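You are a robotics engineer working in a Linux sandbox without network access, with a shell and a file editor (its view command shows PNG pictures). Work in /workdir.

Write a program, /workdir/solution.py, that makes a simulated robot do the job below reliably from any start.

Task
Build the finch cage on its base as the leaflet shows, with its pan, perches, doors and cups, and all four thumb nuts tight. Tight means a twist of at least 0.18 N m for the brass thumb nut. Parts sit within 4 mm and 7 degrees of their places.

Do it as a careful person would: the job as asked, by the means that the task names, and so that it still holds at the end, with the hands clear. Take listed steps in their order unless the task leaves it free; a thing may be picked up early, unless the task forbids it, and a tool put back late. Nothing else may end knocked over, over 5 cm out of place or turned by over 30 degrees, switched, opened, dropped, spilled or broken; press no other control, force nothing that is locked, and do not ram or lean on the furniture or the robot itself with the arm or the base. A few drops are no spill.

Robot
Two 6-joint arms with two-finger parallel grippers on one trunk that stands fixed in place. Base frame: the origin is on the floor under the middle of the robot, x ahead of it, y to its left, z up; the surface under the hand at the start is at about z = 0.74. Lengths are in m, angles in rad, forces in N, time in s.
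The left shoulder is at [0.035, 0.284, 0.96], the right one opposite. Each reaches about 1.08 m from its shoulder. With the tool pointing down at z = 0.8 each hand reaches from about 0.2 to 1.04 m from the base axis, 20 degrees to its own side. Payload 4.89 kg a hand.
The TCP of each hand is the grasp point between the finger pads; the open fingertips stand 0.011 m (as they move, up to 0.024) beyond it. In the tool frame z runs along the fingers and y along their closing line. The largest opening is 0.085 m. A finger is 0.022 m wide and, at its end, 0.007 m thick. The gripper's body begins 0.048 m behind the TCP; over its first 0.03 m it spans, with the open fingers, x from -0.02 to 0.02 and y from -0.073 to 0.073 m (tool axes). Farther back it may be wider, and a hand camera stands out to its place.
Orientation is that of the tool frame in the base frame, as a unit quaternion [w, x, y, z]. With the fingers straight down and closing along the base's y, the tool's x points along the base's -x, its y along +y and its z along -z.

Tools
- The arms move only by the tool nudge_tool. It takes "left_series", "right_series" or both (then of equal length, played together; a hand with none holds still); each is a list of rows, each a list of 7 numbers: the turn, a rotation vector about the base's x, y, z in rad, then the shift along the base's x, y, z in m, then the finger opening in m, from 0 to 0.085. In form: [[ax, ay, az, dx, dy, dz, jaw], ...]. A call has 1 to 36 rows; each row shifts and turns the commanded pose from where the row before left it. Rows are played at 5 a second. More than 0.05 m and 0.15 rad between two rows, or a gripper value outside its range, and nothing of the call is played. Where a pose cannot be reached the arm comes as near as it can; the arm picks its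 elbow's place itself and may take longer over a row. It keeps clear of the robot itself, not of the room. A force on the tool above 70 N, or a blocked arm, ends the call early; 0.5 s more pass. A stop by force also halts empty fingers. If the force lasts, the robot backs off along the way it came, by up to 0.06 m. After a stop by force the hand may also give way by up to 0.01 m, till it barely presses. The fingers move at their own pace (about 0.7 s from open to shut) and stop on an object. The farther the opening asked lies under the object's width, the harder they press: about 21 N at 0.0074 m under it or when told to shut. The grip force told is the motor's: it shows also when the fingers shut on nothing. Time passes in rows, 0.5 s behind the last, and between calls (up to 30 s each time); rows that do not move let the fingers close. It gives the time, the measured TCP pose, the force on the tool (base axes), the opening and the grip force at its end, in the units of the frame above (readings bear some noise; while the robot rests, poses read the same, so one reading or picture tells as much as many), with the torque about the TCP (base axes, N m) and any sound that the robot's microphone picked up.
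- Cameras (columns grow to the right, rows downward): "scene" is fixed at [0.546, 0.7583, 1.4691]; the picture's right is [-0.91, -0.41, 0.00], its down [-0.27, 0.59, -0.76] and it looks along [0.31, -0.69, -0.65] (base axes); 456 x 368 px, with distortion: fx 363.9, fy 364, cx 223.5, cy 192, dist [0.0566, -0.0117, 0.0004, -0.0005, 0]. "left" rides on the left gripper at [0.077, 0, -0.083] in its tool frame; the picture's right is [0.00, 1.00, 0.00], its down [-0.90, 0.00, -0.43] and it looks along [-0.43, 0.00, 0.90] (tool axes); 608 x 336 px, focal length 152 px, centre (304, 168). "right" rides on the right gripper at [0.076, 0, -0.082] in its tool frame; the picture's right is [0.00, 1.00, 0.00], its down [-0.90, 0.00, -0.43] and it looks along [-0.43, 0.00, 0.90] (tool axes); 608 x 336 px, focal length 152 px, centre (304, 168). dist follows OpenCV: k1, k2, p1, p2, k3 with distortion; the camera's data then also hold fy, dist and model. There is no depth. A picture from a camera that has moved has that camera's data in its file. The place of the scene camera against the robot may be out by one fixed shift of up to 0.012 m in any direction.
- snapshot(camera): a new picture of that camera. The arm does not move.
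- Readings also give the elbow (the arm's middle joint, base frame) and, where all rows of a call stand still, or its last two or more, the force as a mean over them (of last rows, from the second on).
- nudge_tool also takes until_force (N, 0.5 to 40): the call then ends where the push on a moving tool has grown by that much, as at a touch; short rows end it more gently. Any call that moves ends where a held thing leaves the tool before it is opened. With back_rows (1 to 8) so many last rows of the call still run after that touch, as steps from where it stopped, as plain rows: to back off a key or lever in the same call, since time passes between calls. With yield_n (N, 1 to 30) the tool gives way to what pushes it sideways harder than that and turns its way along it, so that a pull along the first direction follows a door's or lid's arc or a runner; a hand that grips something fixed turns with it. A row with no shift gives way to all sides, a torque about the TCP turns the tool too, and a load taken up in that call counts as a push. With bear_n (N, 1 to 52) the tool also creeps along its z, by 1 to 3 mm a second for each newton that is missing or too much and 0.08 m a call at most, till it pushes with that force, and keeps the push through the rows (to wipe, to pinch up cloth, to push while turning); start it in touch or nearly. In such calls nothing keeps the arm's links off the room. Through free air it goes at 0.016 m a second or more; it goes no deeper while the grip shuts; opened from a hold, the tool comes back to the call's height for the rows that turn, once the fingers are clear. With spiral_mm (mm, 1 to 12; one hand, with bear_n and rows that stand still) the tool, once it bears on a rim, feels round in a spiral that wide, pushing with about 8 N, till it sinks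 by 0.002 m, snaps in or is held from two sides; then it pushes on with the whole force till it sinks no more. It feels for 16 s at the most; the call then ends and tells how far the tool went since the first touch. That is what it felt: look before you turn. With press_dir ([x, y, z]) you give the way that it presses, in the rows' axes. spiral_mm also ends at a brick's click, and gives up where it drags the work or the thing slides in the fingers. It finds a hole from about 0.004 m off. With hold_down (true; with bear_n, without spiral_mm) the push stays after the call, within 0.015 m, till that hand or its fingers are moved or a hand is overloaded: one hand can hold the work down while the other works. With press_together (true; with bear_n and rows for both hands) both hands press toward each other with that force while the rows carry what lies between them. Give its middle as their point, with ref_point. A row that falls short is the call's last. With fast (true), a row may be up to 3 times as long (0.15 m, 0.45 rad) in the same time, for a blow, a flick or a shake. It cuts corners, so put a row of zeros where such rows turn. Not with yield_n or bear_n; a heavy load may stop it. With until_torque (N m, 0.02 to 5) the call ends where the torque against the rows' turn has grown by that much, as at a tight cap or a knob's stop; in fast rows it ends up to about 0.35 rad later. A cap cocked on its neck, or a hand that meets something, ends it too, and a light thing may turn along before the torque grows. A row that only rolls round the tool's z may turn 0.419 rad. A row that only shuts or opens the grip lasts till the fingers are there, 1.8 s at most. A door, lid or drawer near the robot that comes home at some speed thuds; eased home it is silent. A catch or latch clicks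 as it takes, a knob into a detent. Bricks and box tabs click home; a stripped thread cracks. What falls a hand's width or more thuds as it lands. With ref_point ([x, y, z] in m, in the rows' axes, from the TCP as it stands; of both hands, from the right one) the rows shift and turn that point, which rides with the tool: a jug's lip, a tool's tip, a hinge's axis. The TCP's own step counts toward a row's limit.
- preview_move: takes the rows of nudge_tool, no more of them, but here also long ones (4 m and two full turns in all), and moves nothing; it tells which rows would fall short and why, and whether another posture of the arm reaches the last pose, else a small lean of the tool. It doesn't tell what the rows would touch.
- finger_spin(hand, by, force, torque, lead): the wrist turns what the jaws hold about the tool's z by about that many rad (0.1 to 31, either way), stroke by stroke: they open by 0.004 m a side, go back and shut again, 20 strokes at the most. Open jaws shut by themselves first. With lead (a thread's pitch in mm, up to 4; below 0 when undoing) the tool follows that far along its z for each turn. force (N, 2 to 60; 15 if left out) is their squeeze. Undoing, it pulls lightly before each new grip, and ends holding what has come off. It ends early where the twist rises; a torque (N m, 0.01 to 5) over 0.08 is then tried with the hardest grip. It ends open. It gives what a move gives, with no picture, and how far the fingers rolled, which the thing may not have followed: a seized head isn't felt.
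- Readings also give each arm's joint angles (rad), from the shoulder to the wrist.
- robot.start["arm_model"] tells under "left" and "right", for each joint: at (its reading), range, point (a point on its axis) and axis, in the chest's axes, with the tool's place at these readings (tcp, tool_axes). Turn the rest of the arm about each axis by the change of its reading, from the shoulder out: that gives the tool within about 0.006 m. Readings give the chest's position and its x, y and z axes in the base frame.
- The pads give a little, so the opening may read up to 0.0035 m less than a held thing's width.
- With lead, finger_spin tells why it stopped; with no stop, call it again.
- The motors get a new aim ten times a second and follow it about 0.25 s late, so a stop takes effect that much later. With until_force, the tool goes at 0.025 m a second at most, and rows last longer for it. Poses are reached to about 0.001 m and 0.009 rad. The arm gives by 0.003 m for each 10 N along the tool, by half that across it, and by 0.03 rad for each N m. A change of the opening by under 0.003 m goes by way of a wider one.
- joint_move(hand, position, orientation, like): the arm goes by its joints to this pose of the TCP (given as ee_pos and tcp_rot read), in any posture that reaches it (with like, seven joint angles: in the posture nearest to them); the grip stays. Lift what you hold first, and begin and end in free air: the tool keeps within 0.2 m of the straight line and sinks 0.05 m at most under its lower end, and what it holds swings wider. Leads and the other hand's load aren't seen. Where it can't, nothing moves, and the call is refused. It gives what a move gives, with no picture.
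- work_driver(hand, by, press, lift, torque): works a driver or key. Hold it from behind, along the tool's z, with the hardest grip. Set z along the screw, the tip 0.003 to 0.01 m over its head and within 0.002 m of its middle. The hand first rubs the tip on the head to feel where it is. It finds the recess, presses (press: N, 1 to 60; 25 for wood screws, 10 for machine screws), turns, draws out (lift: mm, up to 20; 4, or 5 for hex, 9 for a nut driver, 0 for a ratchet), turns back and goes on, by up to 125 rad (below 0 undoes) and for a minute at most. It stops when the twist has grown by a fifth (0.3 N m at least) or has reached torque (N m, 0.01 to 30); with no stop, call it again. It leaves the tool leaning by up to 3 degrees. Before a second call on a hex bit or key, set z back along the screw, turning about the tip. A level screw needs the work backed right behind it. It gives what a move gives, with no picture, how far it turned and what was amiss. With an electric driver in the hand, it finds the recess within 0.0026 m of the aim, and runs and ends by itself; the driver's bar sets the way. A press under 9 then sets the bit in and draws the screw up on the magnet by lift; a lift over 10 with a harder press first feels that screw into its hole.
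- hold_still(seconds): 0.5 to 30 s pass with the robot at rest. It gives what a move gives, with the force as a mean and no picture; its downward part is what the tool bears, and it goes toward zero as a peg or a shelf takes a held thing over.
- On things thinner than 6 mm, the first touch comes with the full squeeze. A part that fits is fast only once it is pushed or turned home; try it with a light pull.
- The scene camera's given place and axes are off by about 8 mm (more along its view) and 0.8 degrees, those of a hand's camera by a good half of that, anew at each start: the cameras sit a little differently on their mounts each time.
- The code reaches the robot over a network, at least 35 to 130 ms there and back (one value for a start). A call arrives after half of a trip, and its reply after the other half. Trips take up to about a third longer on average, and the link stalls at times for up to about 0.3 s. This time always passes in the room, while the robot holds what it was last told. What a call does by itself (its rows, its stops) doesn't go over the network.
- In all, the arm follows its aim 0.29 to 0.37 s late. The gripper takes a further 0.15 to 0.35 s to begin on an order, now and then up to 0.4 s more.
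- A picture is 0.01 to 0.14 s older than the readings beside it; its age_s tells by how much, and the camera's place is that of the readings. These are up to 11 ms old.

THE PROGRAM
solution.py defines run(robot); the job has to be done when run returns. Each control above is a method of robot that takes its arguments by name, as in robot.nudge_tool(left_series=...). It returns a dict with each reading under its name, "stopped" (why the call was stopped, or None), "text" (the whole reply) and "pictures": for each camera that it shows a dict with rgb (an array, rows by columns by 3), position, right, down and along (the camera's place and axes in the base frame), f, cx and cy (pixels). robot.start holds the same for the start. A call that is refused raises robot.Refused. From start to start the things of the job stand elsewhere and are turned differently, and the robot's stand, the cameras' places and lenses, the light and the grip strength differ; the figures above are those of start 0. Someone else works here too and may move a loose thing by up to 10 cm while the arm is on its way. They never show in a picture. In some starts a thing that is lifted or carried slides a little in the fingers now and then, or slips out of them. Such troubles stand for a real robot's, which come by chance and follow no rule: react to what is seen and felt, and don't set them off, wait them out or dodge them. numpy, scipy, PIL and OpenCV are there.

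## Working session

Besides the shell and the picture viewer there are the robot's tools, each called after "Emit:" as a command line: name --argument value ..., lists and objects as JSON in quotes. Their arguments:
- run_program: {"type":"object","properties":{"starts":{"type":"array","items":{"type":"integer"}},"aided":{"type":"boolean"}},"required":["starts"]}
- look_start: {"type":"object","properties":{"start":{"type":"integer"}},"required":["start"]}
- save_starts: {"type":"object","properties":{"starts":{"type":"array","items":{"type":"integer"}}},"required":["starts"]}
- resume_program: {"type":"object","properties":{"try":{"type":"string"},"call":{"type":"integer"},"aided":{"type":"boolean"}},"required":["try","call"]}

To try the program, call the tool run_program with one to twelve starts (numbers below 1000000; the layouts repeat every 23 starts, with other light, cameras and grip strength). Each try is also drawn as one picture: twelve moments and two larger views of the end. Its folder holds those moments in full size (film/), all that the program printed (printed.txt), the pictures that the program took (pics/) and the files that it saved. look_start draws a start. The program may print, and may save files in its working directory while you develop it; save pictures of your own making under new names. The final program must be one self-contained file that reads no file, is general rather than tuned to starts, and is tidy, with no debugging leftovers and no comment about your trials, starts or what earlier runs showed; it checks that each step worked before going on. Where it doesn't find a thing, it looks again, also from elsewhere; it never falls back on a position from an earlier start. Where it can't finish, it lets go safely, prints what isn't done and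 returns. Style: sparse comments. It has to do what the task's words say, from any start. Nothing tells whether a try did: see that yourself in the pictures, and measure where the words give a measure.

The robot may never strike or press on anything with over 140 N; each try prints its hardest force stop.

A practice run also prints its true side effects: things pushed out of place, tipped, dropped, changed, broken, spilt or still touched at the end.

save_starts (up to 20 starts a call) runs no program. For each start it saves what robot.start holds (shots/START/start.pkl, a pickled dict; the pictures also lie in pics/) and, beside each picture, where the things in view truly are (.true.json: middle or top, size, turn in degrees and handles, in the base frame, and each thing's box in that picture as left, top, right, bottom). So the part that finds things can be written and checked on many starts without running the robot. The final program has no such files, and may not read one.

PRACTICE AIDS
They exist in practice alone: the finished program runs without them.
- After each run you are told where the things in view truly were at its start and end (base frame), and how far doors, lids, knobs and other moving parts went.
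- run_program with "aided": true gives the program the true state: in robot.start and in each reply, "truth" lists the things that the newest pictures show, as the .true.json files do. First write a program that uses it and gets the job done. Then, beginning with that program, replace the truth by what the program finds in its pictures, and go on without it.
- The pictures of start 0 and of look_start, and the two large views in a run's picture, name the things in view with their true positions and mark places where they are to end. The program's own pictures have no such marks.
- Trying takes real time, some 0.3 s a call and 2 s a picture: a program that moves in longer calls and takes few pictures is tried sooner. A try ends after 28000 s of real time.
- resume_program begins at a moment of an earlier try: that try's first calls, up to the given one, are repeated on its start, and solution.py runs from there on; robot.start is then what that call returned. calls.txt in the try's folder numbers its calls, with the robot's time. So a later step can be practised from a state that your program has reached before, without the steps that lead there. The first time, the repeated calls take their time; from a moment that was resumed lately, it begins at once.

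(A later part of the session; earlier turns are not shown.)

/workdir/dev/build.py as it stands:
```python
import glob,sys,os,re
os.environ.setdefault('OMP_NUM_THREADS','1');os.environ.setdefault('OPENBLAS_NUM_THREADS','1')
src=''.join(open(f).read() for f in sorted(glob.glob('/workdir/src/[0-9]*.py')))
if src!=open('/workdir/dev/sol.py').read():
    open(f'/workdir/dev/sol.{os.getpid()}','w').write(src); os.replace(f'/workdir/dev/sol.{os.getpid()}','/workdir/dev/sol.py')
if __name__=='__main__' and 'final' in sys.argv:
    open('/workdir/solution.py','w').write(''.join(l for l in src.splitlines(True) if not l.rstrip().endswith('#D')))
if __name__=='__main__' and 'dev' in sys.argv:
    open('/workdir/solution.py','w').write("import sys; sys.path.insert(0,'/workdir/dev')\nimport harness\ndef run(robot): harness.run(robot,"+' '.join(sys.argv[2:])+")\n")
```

```bash
cd /workdir; cat src/80_build.py dev/harness.py; cat solution.py
```

```text
# ---------------------------------------------------------------- building

PROBES = np.array([(0, 0)] + [(r * np.cos(a * DEG), r * np.sin(a * DEG)) for r, angles in (
    (1, (0, 180, 90, 270)), (1.7, (45, 225, 135, 315)), (2.2, (0, 180, 90, 270))) for a in angles])
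PITCH = 0.001
SNUG, TIGHT = 0.2, 0.28
SWEEP_STEP = 8


class Builder(Handler):
    def __init__(self, robot):
        super().__init__(robot)
        self.steps = leaflet()
        self.seats = sum(self.steps, [])

    def build(self):
        for step in self.steps:
            patience = 4 + 2 * len(step)
            while seats := [seat for seat in step if not seat.done]:
                checkpoint(self, seats)  #D
                try:
                    self.add(seats)
                except Trouble as trouble:
                    log("TROUBLE", trouble)  #D
                    patience -= 1
                    if not patience:
                        raise
                    print(f"Trying again: {trouble}.")

    def add(self, seats):
        """Fills one of these seats."""
        seat = next((seat for seat in seats if seat.part), None)
        if seat is None:
            hand = next((hand for hand in self.hands if hand.held), None) or self.pick_up(seats)
            for _ in range(3):
                costs = [self.berths(hand, hand.held, seat, inv(hand.grip)[None], np.array([hand.width]), 0.3)[0]
                         for seat in seats]
                if hand.hold["firm"] and np.isfinite(costs).any():
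                    break
                hand = self.hand_over(hand, seats)
            else:
                raise Trouble(f"no good grip on the {hand.held.kind.name}")
            k, twin = np.unravel_index(np.argmin(costs + FAR_SEAT_COST * np.arange(len(seats))[:, None]), np.shape(costs))
            seat = seats[k]
            self.put_in(hand, seat, seat.kind.twins[twin])
        if seat.kind is NUT:
            self.tighten(seat)
        self.check(seat)
        seat.done = True

    def put_in(self, hand, seat, twin):
        part, R = hand.held, self.cage[:3, :3]
        way = R @ seat.way
        across = np.array([np.cross(way, R[:, 1]), R[:, 1]])

        def home():
            return self.target(seat) @ twin @ inv(hand.grip)

        def to_go():
            return (at(home()) - at(hand.T)) @ way

        def take_measure():
            views = self.snap_both()
            self.measure(hand, views)
            self.follow_base(views)
            if seat.host:
                self.refit(seat.host.part, views)

        log("put", seat.name, hand.name, "tool z", home()[:3, 2], "x", home()[:3, 0])  #D
        hover = shift(R @ seat.hover)
        self.park(hand.other)
        self.go(hand, hover @ home())
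        self.watch(hand, [home(), backed(home(), APPROACH), shift(-seat.run / 2 * way) @ home()])
        take_measure()
        if np.isinf(self.berths(hand, part, seat, (twin @ inv(hand.grip))[None], np.array([hand.width]), 0)[0, 0]):
            raise Trouble(f"the {part.kind.name} has shifted in the fingers")
        for k, probe in enumerate(PROBES):
            aside = seat.slop * probe @ across
            mouth = shift(aside - (seat.run + 0.004) * way) @ home()
            self.feel(hand, mouth, 3, 0.005)
            if norm(across @ (at(hand.T) - at(mouth))) > 0.4 * seat.slop:
                self.slide(hand, mouth, yield_n=30)
            self.feel(hand, shift((seat.catch + 0.007) * way) @ mouth, 2.5, 0.0013)
            log("probe", k, (seat.run - to_go()) * 1e3, show(self, part.kind, 0, hand.T @ hand.grip)[4:])  #D
            if to_go() < seat.run - seat.catch:
                for force in (4, 8):
                    if to_go() > 0.0015:
                        self.feel(hand, shift(aside * (1 if seat.thread else 0.5) + 0.002 * way) @ home(), force, 0.005)
                log("left", to_go() * 1e3)  #D
                if to_go() > 0.003:
                    take_measure()
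                if to_go() < 0.004:
                    break
            self.slide(hand, shift(min(to_go() - seat.run - 0.005, -0.003) * way) @ hand.T, 0.01, yield_n=30)
            if k % 3 == 0 or part.kind.size > 0.03:
                take_measure()
        else:
            self.slide(hand, hover @ home())
            raise Trouble(f"the {seat.name} would not go in")
        if seat.kind is NUT:
            self.play(hand, self.sweep(hand, seat, inv(self.target(seat)) @ hand.T[None], True)[1:], until_torque=SNUG)
        part.T, part.built, seat.part = self.target(seat), True, part
        self.let_go(hand)

    def refit(self, part, views):
        pivot = shift(part.kind.centre(part.T))
        score, part.T = fit(views, part.kind, part.T, self.placed(part), 0.8 * part.kind.play, pivot, 3)
        return score

    def check(self, seat):
        part, target = seat.part, self.target(seat)
        score = self.refit(part, self.snap_both())
        log("check", seat.name, score, (part.kind.centre(part.T) - part.kind.centre(target)) * 1e3, rotvec(part.T @ inv(target)) / DEG, show(self, part.kind, 0, target)[4:])  #D
        part.T = target

    def sweep(self, hand, seat, tools, from_here=False):
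        """The longest clockwise swing about the nut's stud that one of these tool poses on it allows."""
        T = self.target(seat) @ rot(Z, -np.arange(0, 360, SWEEP_STEP)) @ tools[:, None]
        opening = NUT.grips["width"][0] + RELEASE
        world = self.world(hand, seat.part, other_at=None if from_here else hand.other.rest)
        free = hand.effort([(T, opening), (shift(0.02 * Z) @ T, opening)], world) < 2.5
        joints = solve_arm(hand.side, T)[0]
        joined = free & np.roll(free, -1, 1) & (abs(np.roll(joints, -1, 1) - joints).max(-1) < 0.45)
        steps = sum(np.cumprod([np.roll(joined, -k, 1) for k in range(T.shape[1] - 1)], 0))
        k, first = (0, 0) if from_here else np.unravel_index(steps.argmax(), steps.shape)
        return np.roll(T[k], -first, 0)[:max(steps[k, first], 1) + 1]

    def tighten(self, seat):
        """Runs the nut down its stud stroke by stroke, then twists it tight."""
        width = NUT.grips["width"][0]
        tools = shift((0.0012 - seat.proud) * Z) @ NUT.grips["tool"][::2]
        sweep, hand = max(((self.sweep(h, seat, tools), h) for h in self.hands), key=lambda s: len(s[0]))
        log("sweep", hand.name, len(sweep), sweep[0, :3, 2])  #D
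        self.park(hand.other)
        self.go(hand, shift((max(seat.proud, 0) + 0.022) * Z) @ sweep[0], width + RELEASE)
        self.feel(hand, shift(max(seat.proud, 0) * Z) @ sweep[0], 4, 0.005)
        sink = np.arange(len(sweep)) * SWEEP_STEP / 360 * PITCH
        try:
            while seat.proud > -4 * PITCH:
                stroke = shift(np.maximum(seat.proud - sink, 0)[:, None] * Z) @ sweep
                self.set_jaw(hand, width - SQUEEZE)
                if not feels_like(hand.width, width):
                    break
                snug = self.play(hand, stroke[:0:-3][::-1], fast=True, until_torque=SNUG)
                reached = apart(stroke, hand.T)[1].argmin()
                seat.proud -= max(sink[reached], 0.1 * PITCH)
                back = shift(max(seat.proud, 0) * Z) @ sweep[:reached + 1:3][::-1]
                self.play(hand, [hand.T, *back], width + RELEASE, fast=True)
                if snug and self.twist_tight(hand, back[-1], at(seat.part.T), width):
                    log("tight at", seat.proud * 1e3)  #D
                    seat.proud = 0
                    seat.part.T = self.target(seat)
                    return
            seat.vacate()
            raise Trouble(f"the {seat.name} does not get tight")
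        finally:
            self.set_jaw(hand, width + RELEASE)
            self.slide(hand, shift(0.025 * Z) @ hand.T, 0.012)

    def twist_tight(self, hand, start, stud, width):
        self.slide(hand, start, yield_n=30)
        self.set_jaw(hand, width - SQUEEZE)
        for torque in (TIGHT, SNUG + 0.02):
            before = hand.T
            stopped = self.play(hand, about(stud, rot(Z, -np.arange(1.5, 21, 1.5))) @ hand.T, until_torque=torque)
            log("twist", torque, stopped, apart(before, hand.T)[1] / DEG)  #D
        if stopped and apart(before, hand.T)[1] < 6 * DEG:
            return True
        self.play(hand, [hand.T, *between(hand.T, start, ROW_STEP, ROW_SWING)], width + RELEASE)
        return False

    def withdraw(self):
        for hand in sorted(self.hands, key=lambda hand: hand.held is None):
            try:
                if hand.held:
                    self.set_down(hand)
                self.park(hand)
            except Trouble as trouble:
                print(f"While withdrawing: {trouble}.")


def run(robot):
    builder = Builder(robot)
    try:
        builder.survey()
        builder.build()
    except Trouble as trouble:
        print(f"Giving up: {trouble}.")
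    builder.withdraw()
    missing = [seat.name for seat in builder.seats if not seat.done]
    print("Not done: " + ", ".join(missing) + "." if missing else "The cage is built and its nuts are tight.")
# development wrapper: logging, checkpoints, resume
import build,sol,pickle,glob,time,os,traceback
from sol import *
cv2.setNumThreads(1)
F=None; NOW=[0.0]; CALLS=[0]; QUIET=False
def fmt(a):
    if isinstance(a,(float,np.floating)): return f'{a:.2f}'
    if isinstance(a,np.ndarray): return fmt(float(a)) if a.ndim==0 else '['+' '.join(f'{v:.1f}' for v in a.ravel())+']'
    return str(a)
def log(*a): print(f'{CALLS[0]}',*map(fmt,a),file=F,flush=True)
def log_move(s,h,path,rep,opt):
    if QUIET: return
    C=s.cage if s.cage is not None else np.eye(4)
    extra=[l[:160] for l in rep.get('text','').split('\n') if l and not l.startswith(('hardest','left_','right_','chest','time_s','left joints','right joints','stopped'))]
    st=rep['stopped']; st='' if not st else 'F!' if 'force on the tool changed' in st else 'T!' if 'torque grew' in st else 'STOP '+st[:200]
    log('  mv',f"{NOW[0]:.0f}s",h.name[0],len(path)-1,''.join(k[0]+k[-5]+str(v) for k,v in opt.items() if k!='yield_n'),at(inv(C)@h.T)*1e3,'e',(at(h.T)-at(path[-1]))*1e3,apart(h.T,path[-1])[1]/DEG,'F',h.force,f'w{h.width*1e3:.1f}',st,*['NOTE '+e for e in extra])
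TRUTH=[]
def boxmid(kind,T):
    B=kind.shape.boxes; return carry(T,((B[:,:3]-B[:,3:6]).min(0)+(B[:,:3]+B[:,3:6]).max(0))[None]/2)[0]
def err(kind,T):
    D=[boxmid(kind,T)-t['centre'] for t in TRUTH if kind.name.split()[0] in t['name'].split() and t.get('centre')]
    return 'E'+str((min(D,key=norm)*1e3).round().astype(int).tolist()) if D else ''
def show_slip(pivot,T,U):
    D=inv(pivot)@U@inv(T)@pivot; return fmt(np.r_[at(D)*1e3,rotvec(D)/DEG])
def log_measure(s,h,views):
    if not QUIET: pickle.dump(dict(call=CALLS[0],hand=h.name,T=h.T,width=h.width,views=[(v.call,v.balls) for v in views],state=state(s),truth=list(TRUTH)),open('meas.pkl','ab'))
_snap=Rig.snap
def snap(s,h):
    v=_snap(s,h); v.call=CALLS[0]; return v
Rig.snap=snap
def show(s,kind,score,T): return '-' if T is None else f"{score:.2f}{(kind.centre(inv(s.cage)@T)*1e3).round().astype(int).tolist()}t{np.arccos(min(1,T[2,2]))/DEG:.0f}{err(kind,T)}".replace(' ','')
def show_grip(s,g,T): return f"at{fmt(at(g['held'])*1e3)} z{fmt(g['held'][:3,2])} skew{apart(g['tool'],g['held'])[1]/DEG:.0f} open{g['opening']*1e3:.0f} world z{fmt((T@g['tool'])[:3,2])} x{fmt((T@g['tool'])[:3,0])}"
class Enough(BaseException): pass
UNTIL=[None]; LIMIT=[1e9]; DONE=[-1]; GUARD=[130]
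def state(b):
    P=b.parts; ix=lambda p: None if p is None else P.index(p)
    return dict(calls=CALLS[0],cage=b.cage,parts=[{k:v for k,v in vars(p).items() if k!='kind'} for p in P],seats=[(ix(s.part),s.done,s.proud) for s in b.seats],
        hands=[(h.jaw,h.lens.mount,h.lens.board,ix(h.held),h.grip,h.hold,h.anchor) for h in b.hands])
def restore(b,d):
    P=b.parts; b.cage=d['cage']; b.unseen=[]; CALLS[0]=d['calls']
    for p,v in zip(P,d['parts']): vars(p).update(v)
    for s,(i,done,proud) in zip(b.seats,d['seats']): s.part=None if i is None else P[i]; s.done=done; s.proud=proud
    for h,v in zip(b.hands,d['hands']): h.jaw,h.lens.mount,h.lens.board,i,h.grip,h.hold,h.anchor=v; h.held=None if i is None else P[i]
CK={}
def key(b): return (round(NOW[0],1),*np.r_[at(b.hands[0].T),at(b.hands[1].T)].round(3))
def checkpoint(b,seats):
    log('==',seats[0].name,f'{NOW[0]:.0f}s cpu{time.process_time():.0f}')
    if not QUIET:
        CK[CALLS[0]]=(key(b),state(b)); pickle.dump(CK,open('ck.pkl','wb'))
    if sum(s.done for s in b.seats)>DONE[0] and not QUIET: DONE[0]=sum(s.done for s in b.seats); LIMIT[0]=CALLS[0]+GUARD[0]+90*(seats[0].kind is NUT)
    if UNTIL[0] and UNTIL[0] in seats[0].name: raise Enough
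for n in ('log','log_measure','show_slip','log_move','show','show_grip','checkpoint'): setattr(sol,n,globals()[n])
class Spy:
    def __init__(s,r): s.r=r; s.start=dict(r.start); s.Refused=r.Refused
    def __getattr__(s,n):
        def call(**kw):
            CALLS[0]+=1; rep=getattr(s.r,n)(**kw); NOW[0]=rep.get('time_s',NOW[0])
            if CALLS[0]>LIMIT[0]: log('GUARD'); raise Enough
            if rep.get('truth'): TRUTH[:]=rep['truth']; print(CALLS[0],[(t['name'],t.get('centre'),t.get('yaw'),t.get('tilt')) for t in rep['truth']],file=open('truth.txt','a'))
            return rep
        return call
def run(robot,until=None,resume=None,then=None,guard=130):
    global F
    F=open('log.txt','w'); UNTIL[0]=until; GUARD[0]=guard; robot=Spy(robot)
    if resume and 'left_ee_pos' not in robot.start: robot.start=robot.hold_still(seconds=0.5); extra=1
    else: extra=0
    b=Builder(robot)
    try:
        try:
            if resume: restore(b,pickle.load(open(f'/workdir/runs/{resume[0]}/ck.pkl','rb'))[resume[1]][1]); CALLS[0]+=extra
            else: b.survey()
            if then: then(b)
            else: b.build()
        except Trouble as t: log('GIVEUP',t)
        b.withdraw()
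    except Enough: pass
    except Exception: log('CRASH',traceback.format_exc())
    import resource
    log('END',f'{NOW[0]:.0f}s cpu{time.process_time():.0f} mem{resource.getrusage(0).ru_maxrss//1024}','missing',[s.name for s in b.seats if not s.done][:2])
import sys; sys.path.insert(0,'/workdir/dev')
import harness
def run(robot): harness.run(robot,guard=130)
```

Emit:
run_program --starts '[12,16,19,20]' --aided true

```text
start 12: the program ran to its end; ended at 1018 s after 530 calls; force stops 0; side effects: none; picture: runs/018_start12/film.png
truly, at the start (base frame, m): zinc sand pan middle [0.695, -0.05, 0.763], turned -90.0 degrees; grooved post middle [0.865, 0.175, 0.824], turned -90.0 degrees; grooved post middle [0.865, -0.275, 0.824], turned -90.0 degrees; grooved post middle [0.865, 0.237, 0.824], turned -90.0 degrees; grooved post middle [0.865, -0.337, 0.824], turned -90.0 degrees; cage front middle [0.953, 0.283, 0.821], turned -90.0 degrees; cage back middle [1.021, 0.283, 0.821], turned 90.0 degrees; ringed cage end middle [0.773, 0.332, 0.772], turned -143.0 degrees; yellow seed cup middle [0.851, 0.113, 0.771], turned 58.0 degrees; sliding mesh door middle [0.779, 0.219, 0.763], turned 164.0 degrees; wooden perch middle [0.704, -0.315, 0.769], turned 0.0 degrees; ringed cage end middle [0.75, -0.466, 0.77], turned 93.0 degrees; blue water cup middle [0.896, -0.467, 0.771], turned -22.0 degrees; sliding mesh door middle [0.641, 0.209, 0.763], turned -121.0 degrees; wooden perch middle [0.769, -0.315, 0.769], turned 0.0 degrees; cage roof middle [1.08, -0.405, 0.776], turned -164.0 degrees
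truly, at the end (base frame, m): zinc sand pan middle [0.828, -0.051, 0.769], turned -90.0 degrees; grooved post middle [0.925, 0.05, 0.854], turned -180.0 degrees; grooved post middle [0.925, -0.15, 0.854], turned 0.0 degrees; grooved post middle [0.794, 0.051, 0.854], turned -97.0 degrees; grooved post middle [0.794, -0.151, 0.854], turned -83.0 degrees; cage front middle [0.794, -0.051, 0.855], turned -90.0 degrees; cage back middle [0.919, -0.051, 0.855], turned 90.0 degrees; ringed cage end middle [0.861, 0.072, 0.855], turned -180.0 degrees; yellow seed cup middle [0.851, 0.113, 0.771], turned 58.0 degrees; sliding mesh door middle [0.742, 0.003, 0.76], turned -90.0 degrees; wooden perch middle [0.857, -0.007, 0.883], turned 90.0 degrees; ringed cage end middle [0.86, -0.174, 0.855], turned 0.0 degrees; blue water cup middle [0.896, -0.467, 0.771], turned -22.0 degrees; sliding mesh door middle [0.778, -0.097, 0.822], turned -90.0 degrees; wooden perch middle [0.861, -0.096, 0.883], turned 90.0 degrees; cage roof middle [0.86, -0.051, 0.95], turned -90.0 degrees
Trying again: the fingers did not get hold of the thumb nut.
Trying again: the thumb nut is no longer where it was.
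Trying again: the thumb nut is no longer where it was.
Trying again: the thumb nut is no longer where it was.
Trying again: the thumb nut is no longer where it was.
Trying again: the thumb nut is no longer where it was.
Trying again: the thumb nut is no longer where it was.

start 16: the program ran to its end; ended at 925 s after 499 calls; force stops 0; side effects: fc door0 is still touched; pressed on long bench with the arm or base; picture: runs/018_start16/film.png
truly, at the start (base frame, m): zinc sand pan middle [0.695, -0.1, 0.763], turned -90.0 degrees; grooved post middle [0.865, 0.125, 0.824], turned -90.0 degrees; grooved post middle [0.865, -0.325, 0.824], turned -90.0 degrees; grooved post middle [0.865, 0.187, 0.824], turned -90.0 degrees; grooved post middle [0.865, -0.387, 0.824], turned -90.0 degrees; cage front middle [0.953, 0.233, 0.821], turned -90.0 degrees; cage back middle [1.021, 0.233, 0.821], turned 90.0 degrees; ringed cage end middle [0.659, 0.328, 0.768], turned -3.0 degrees; yellow seed cup middle [0.833, 0.339, 0.771], turned -52.0 degrees; sliding mesh door middle [0.804, 0.204, 0.76], turned -22.0 degrees; wooden perch middle [0.704, -0.365, 0.769], turned 0.0 degrees; ringed cage end middle [0.728, -0.621, 0.758], turned 7.0 degrees; blue water cup middle [0.632, -0.272, 0.771], turned -150.0 degrees; sliding mesh door middle [0.743, 0.092, 0.763], turned -172.0 degrees; wooden perch middle [0.769, -0.365, 0.769], turned 0.0 degrees; cage roof middle [1.064, -0.413, 0.776], turned 3.0 degrees
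truly, at the end (base frame, m): zinc sand pan middle [0.829, -0.1, 0.769], turned -90.0 degrees; grooved post middle [0.925, 0.0, 0.854], turned 180.0 degrees; grooved post middle [0.925, -0.2, 0.854], turned 0.0 degrees; grooved post middle [0.796, 0.0, 0.854], turned -90.0 degrees; grooved post middle [0.796, -0.2, 0.854], turned -90.0 degrees; cage front middle [0.799, -0.101, 0.855], turned -90.0 degrees; cage back middle [0.919, -0.101, 0.855], turned 90.0 degrees; ringed cage end middle [0.861, 0.023, 0.855], turned 180.0 degrees; sliding mesh door middle [0.675, -0.106, 0.88], turned -24.0 degrees; wooden perch middle [0.861, -0.056, 0.883], turned -90.0 degrees; ringed cage end middle [0.861, -0.223, 0.855], turned 0.0 degrees; blue water cup middle [0.632, -0.272, 0.771], turned -150.0 degrees; sliding mesh door middle [0.783, -0.056, 0.822], turned -90.0 degrees; wooden perch middle [0.861, -0.146, 0.883], turned -90.0 degrees; cage roof middle [1.064, -0.413, 0.776], turned 3.0 degrees; brass thumb nut middle [0.633, 0.159, 0.759], turned 125.0 degrees
Trying again: the right door would not go in.

start 19: the program ran to its end; ended at 826 s after 463 calls; force stops 0; side effects: fc door1 is still touched; picture: runs/018_start19/film.png
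truly, at the start (base frame, m): zinc sand pan middle [0.745, -0.05, 0.763], turned -90.0 degrees; grooved post middle [0.915, 0.175, 0.824], turned -90.0 degrees; grooved post middle [0.915, -0.275, 0.824], turned -90.0 degrees; grooved post middle [0.915, 0.237, 0.824], turned -90.0 degrees; grooved post middle [0.915, -0.337, 0.824], turned -90.0 degrees; cage front middle [1.003, 0.283, 0.821], turned -90.0 degrees; cage back middle [1.071, 0.283, 0.821], turned 90.0 degrees; ringed cage end middle [0.791, 0.346, 0.768], turned -8.0 degrees; yellow seed cup middle [0.911, 0.422, 0.759], turned -45.0 degrees; sliding mesh door middle [0.712, 0.208, 0.763], turned -141.0 degrees; wooden perch middle [0.754, -0.315, 0.769], turned 0.0 degrees; ringed cage end middle [0.86, -0.534, 0.758], turned 154.0 degrees; blue water cup middle [0.926, -0.208, 0.771], turned -90.0 degrees; sliding mesh door middle [0.829, 0.107, 0.763], turned -90.0 degrees; wooden perch middle [0.819, -0.315, 0.769], turned 0.0 degrees; cage roof middle [1.114, -0.401, 0.776], turned 6.0 degrees
truly, at the end (base frame, m): zinc sand pan middle [0.88, -0.05, 0.769], turned -90.0 degrees; grooved post middle [0.976, 0.051, 0.854], turned 0.0 degrees; grooved post middle [0.975, -0.151, 0.854], turned -90.0 degrees; grooved post middle [0.845, 0.051, 0.854], turned -82.0 degrees; grooved post middle [0.845, -0.15, 0.854], turned -98.0 degrees; cage front middle [0.849, -0.051, 0.855], turned -90.0 degrees; cage back middle [0.969, -0.05, 0.855], turned 90.0 degrees; ringed cage end middle [0.911, 0.074, 0.855], turned 180.0 degrees; yellow seed cup middle [0.911, 0.422, 0.759], turned -45.0 degrees; sliding mesh door middle [0.712, 0.208, 0.763], turned -141.0 degrees; wooden perch middle [0.912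, -0.005, 0.883], turned 91.0 degrees; ringed cage end middle [0.911, -0.174, 0.855], turned 0.0 degrees; blue water cup middle [0.926, -0.208, 0.771], turned -90.0 degrees; sliding mesh door middle [0.723, -0.061, 0.874], turned -42.0 degrees; wooden perch middle [0.912, -0.095, 0.883], turned -89.0 degrees; cage roof middle [1.114, -0.401, 0.776], turned 6.0 degrees
Trying again: the left door would not go in.

start 20: the program ran to its end; ended at 763 s after 377 calls; force stops 0; side effects: none; picture: runs/018_start20/film.png
truly, at the start (base frame, m): zinc sand pan middle [0.745, 0.0, 0.763], turned -90.0 degrees; grooved post middle [0.915, 0.225, 0.824], turned -90.0 degrees; grooved post middle [0.915, -0.225, 0.824], turned -90.0 degrees; grooved post middle [0.915, 0.287, 0.824], turned -90.0 degrees; grooved post middle [0.915, -0.287, 0.824], turned -90.0 degrees; cage front middle [1.003, 0.333, 0.821], turned -90.0 degrees; cage back middle [1.071, 0.333, 0.821], turned 90.0 degrees; ringed cage end middle [0.876, 0.41, 0.77], turned -92.0 degrees; yellow seed cup middle [0.708, 0.436, 0.771], turned 30.0 degrees; sliding mesh door middle [0.94, 0.184, 0.763], turned 89.0 degrees; wooden perch middle [0.754, -0.265, 0.769], turned 0.0 degrees; ringed cage end middle [0.763, -0.456, 0.768], turned -169.0 degrees; blue water cup middle [0.677, -0.321, 0.771], turned -22.0 degrees; sliding mesh door middle [0.864, 0.265, 0.763], turned -27.0 degrees; wooden perch middle [0.819, -0.265, 0.769], turned 0.0 degrees; cage roof middle [1.069, -0.327, 0.776], turned -179.0 degrees
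truly, at the end (base frame, m): zinc sand pan middle [0.879, 0.0, 0.769], turned -90.0 degrees; grooved post middle [0.975, 0.101, 0.854], turned 0.0 degrees; grooved post middle [0.975, -0.099, 0.854], turned 180.0 degrees; grooved post middle [0.846, 0.101, 0.854], turned -88.0 degrees; grooved post middle [0.846, -0.101, 0.854], turned -89.0 degrees; cage front middle [0.847, 0.0, 0.855], turned -90.0 degrees; cage back middle [0.969, 0.0, 0.855], turned 90.0 degrees; ringed cage end middle [0.911, 0.124, 0.855], turned -180.0 degrees; yellow seed cup middle [0.708, 0.436, 0.771], turned 30.0 degrees; sliding mesh door middle [0.94, 0.184, 0.763], turned 89.0 degrees; wooden perch middle [0.806, -0.174, 0.763], turned -163.0 degrees; ringed cage end middle [0.911, -0.124, 0.855], turned 0.0 degrees; blue water cup middle [0.677, -0.321, 0.771], turned -22.0 degrees; sliding mesh door middle [0.864, 0.265, 0.763], turned -27.0 degrees; wooden perch middle [0.911, -0.045, 0.883], turned -90.0 degrees; cage roof middle [1.069, -0.327, 0.776], turned -179.0 degrees
Trying again: the perch slipped out of the fingers.
Trying again: no hand can get at the perch.
Trying again: no hand can get at the perch.
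Trying again: no hand can get at the perch.
Trying again: no hand can get at the perch.
Trying again: no hand can get at the perch.
Trying again: no hand can get at the perch.
```

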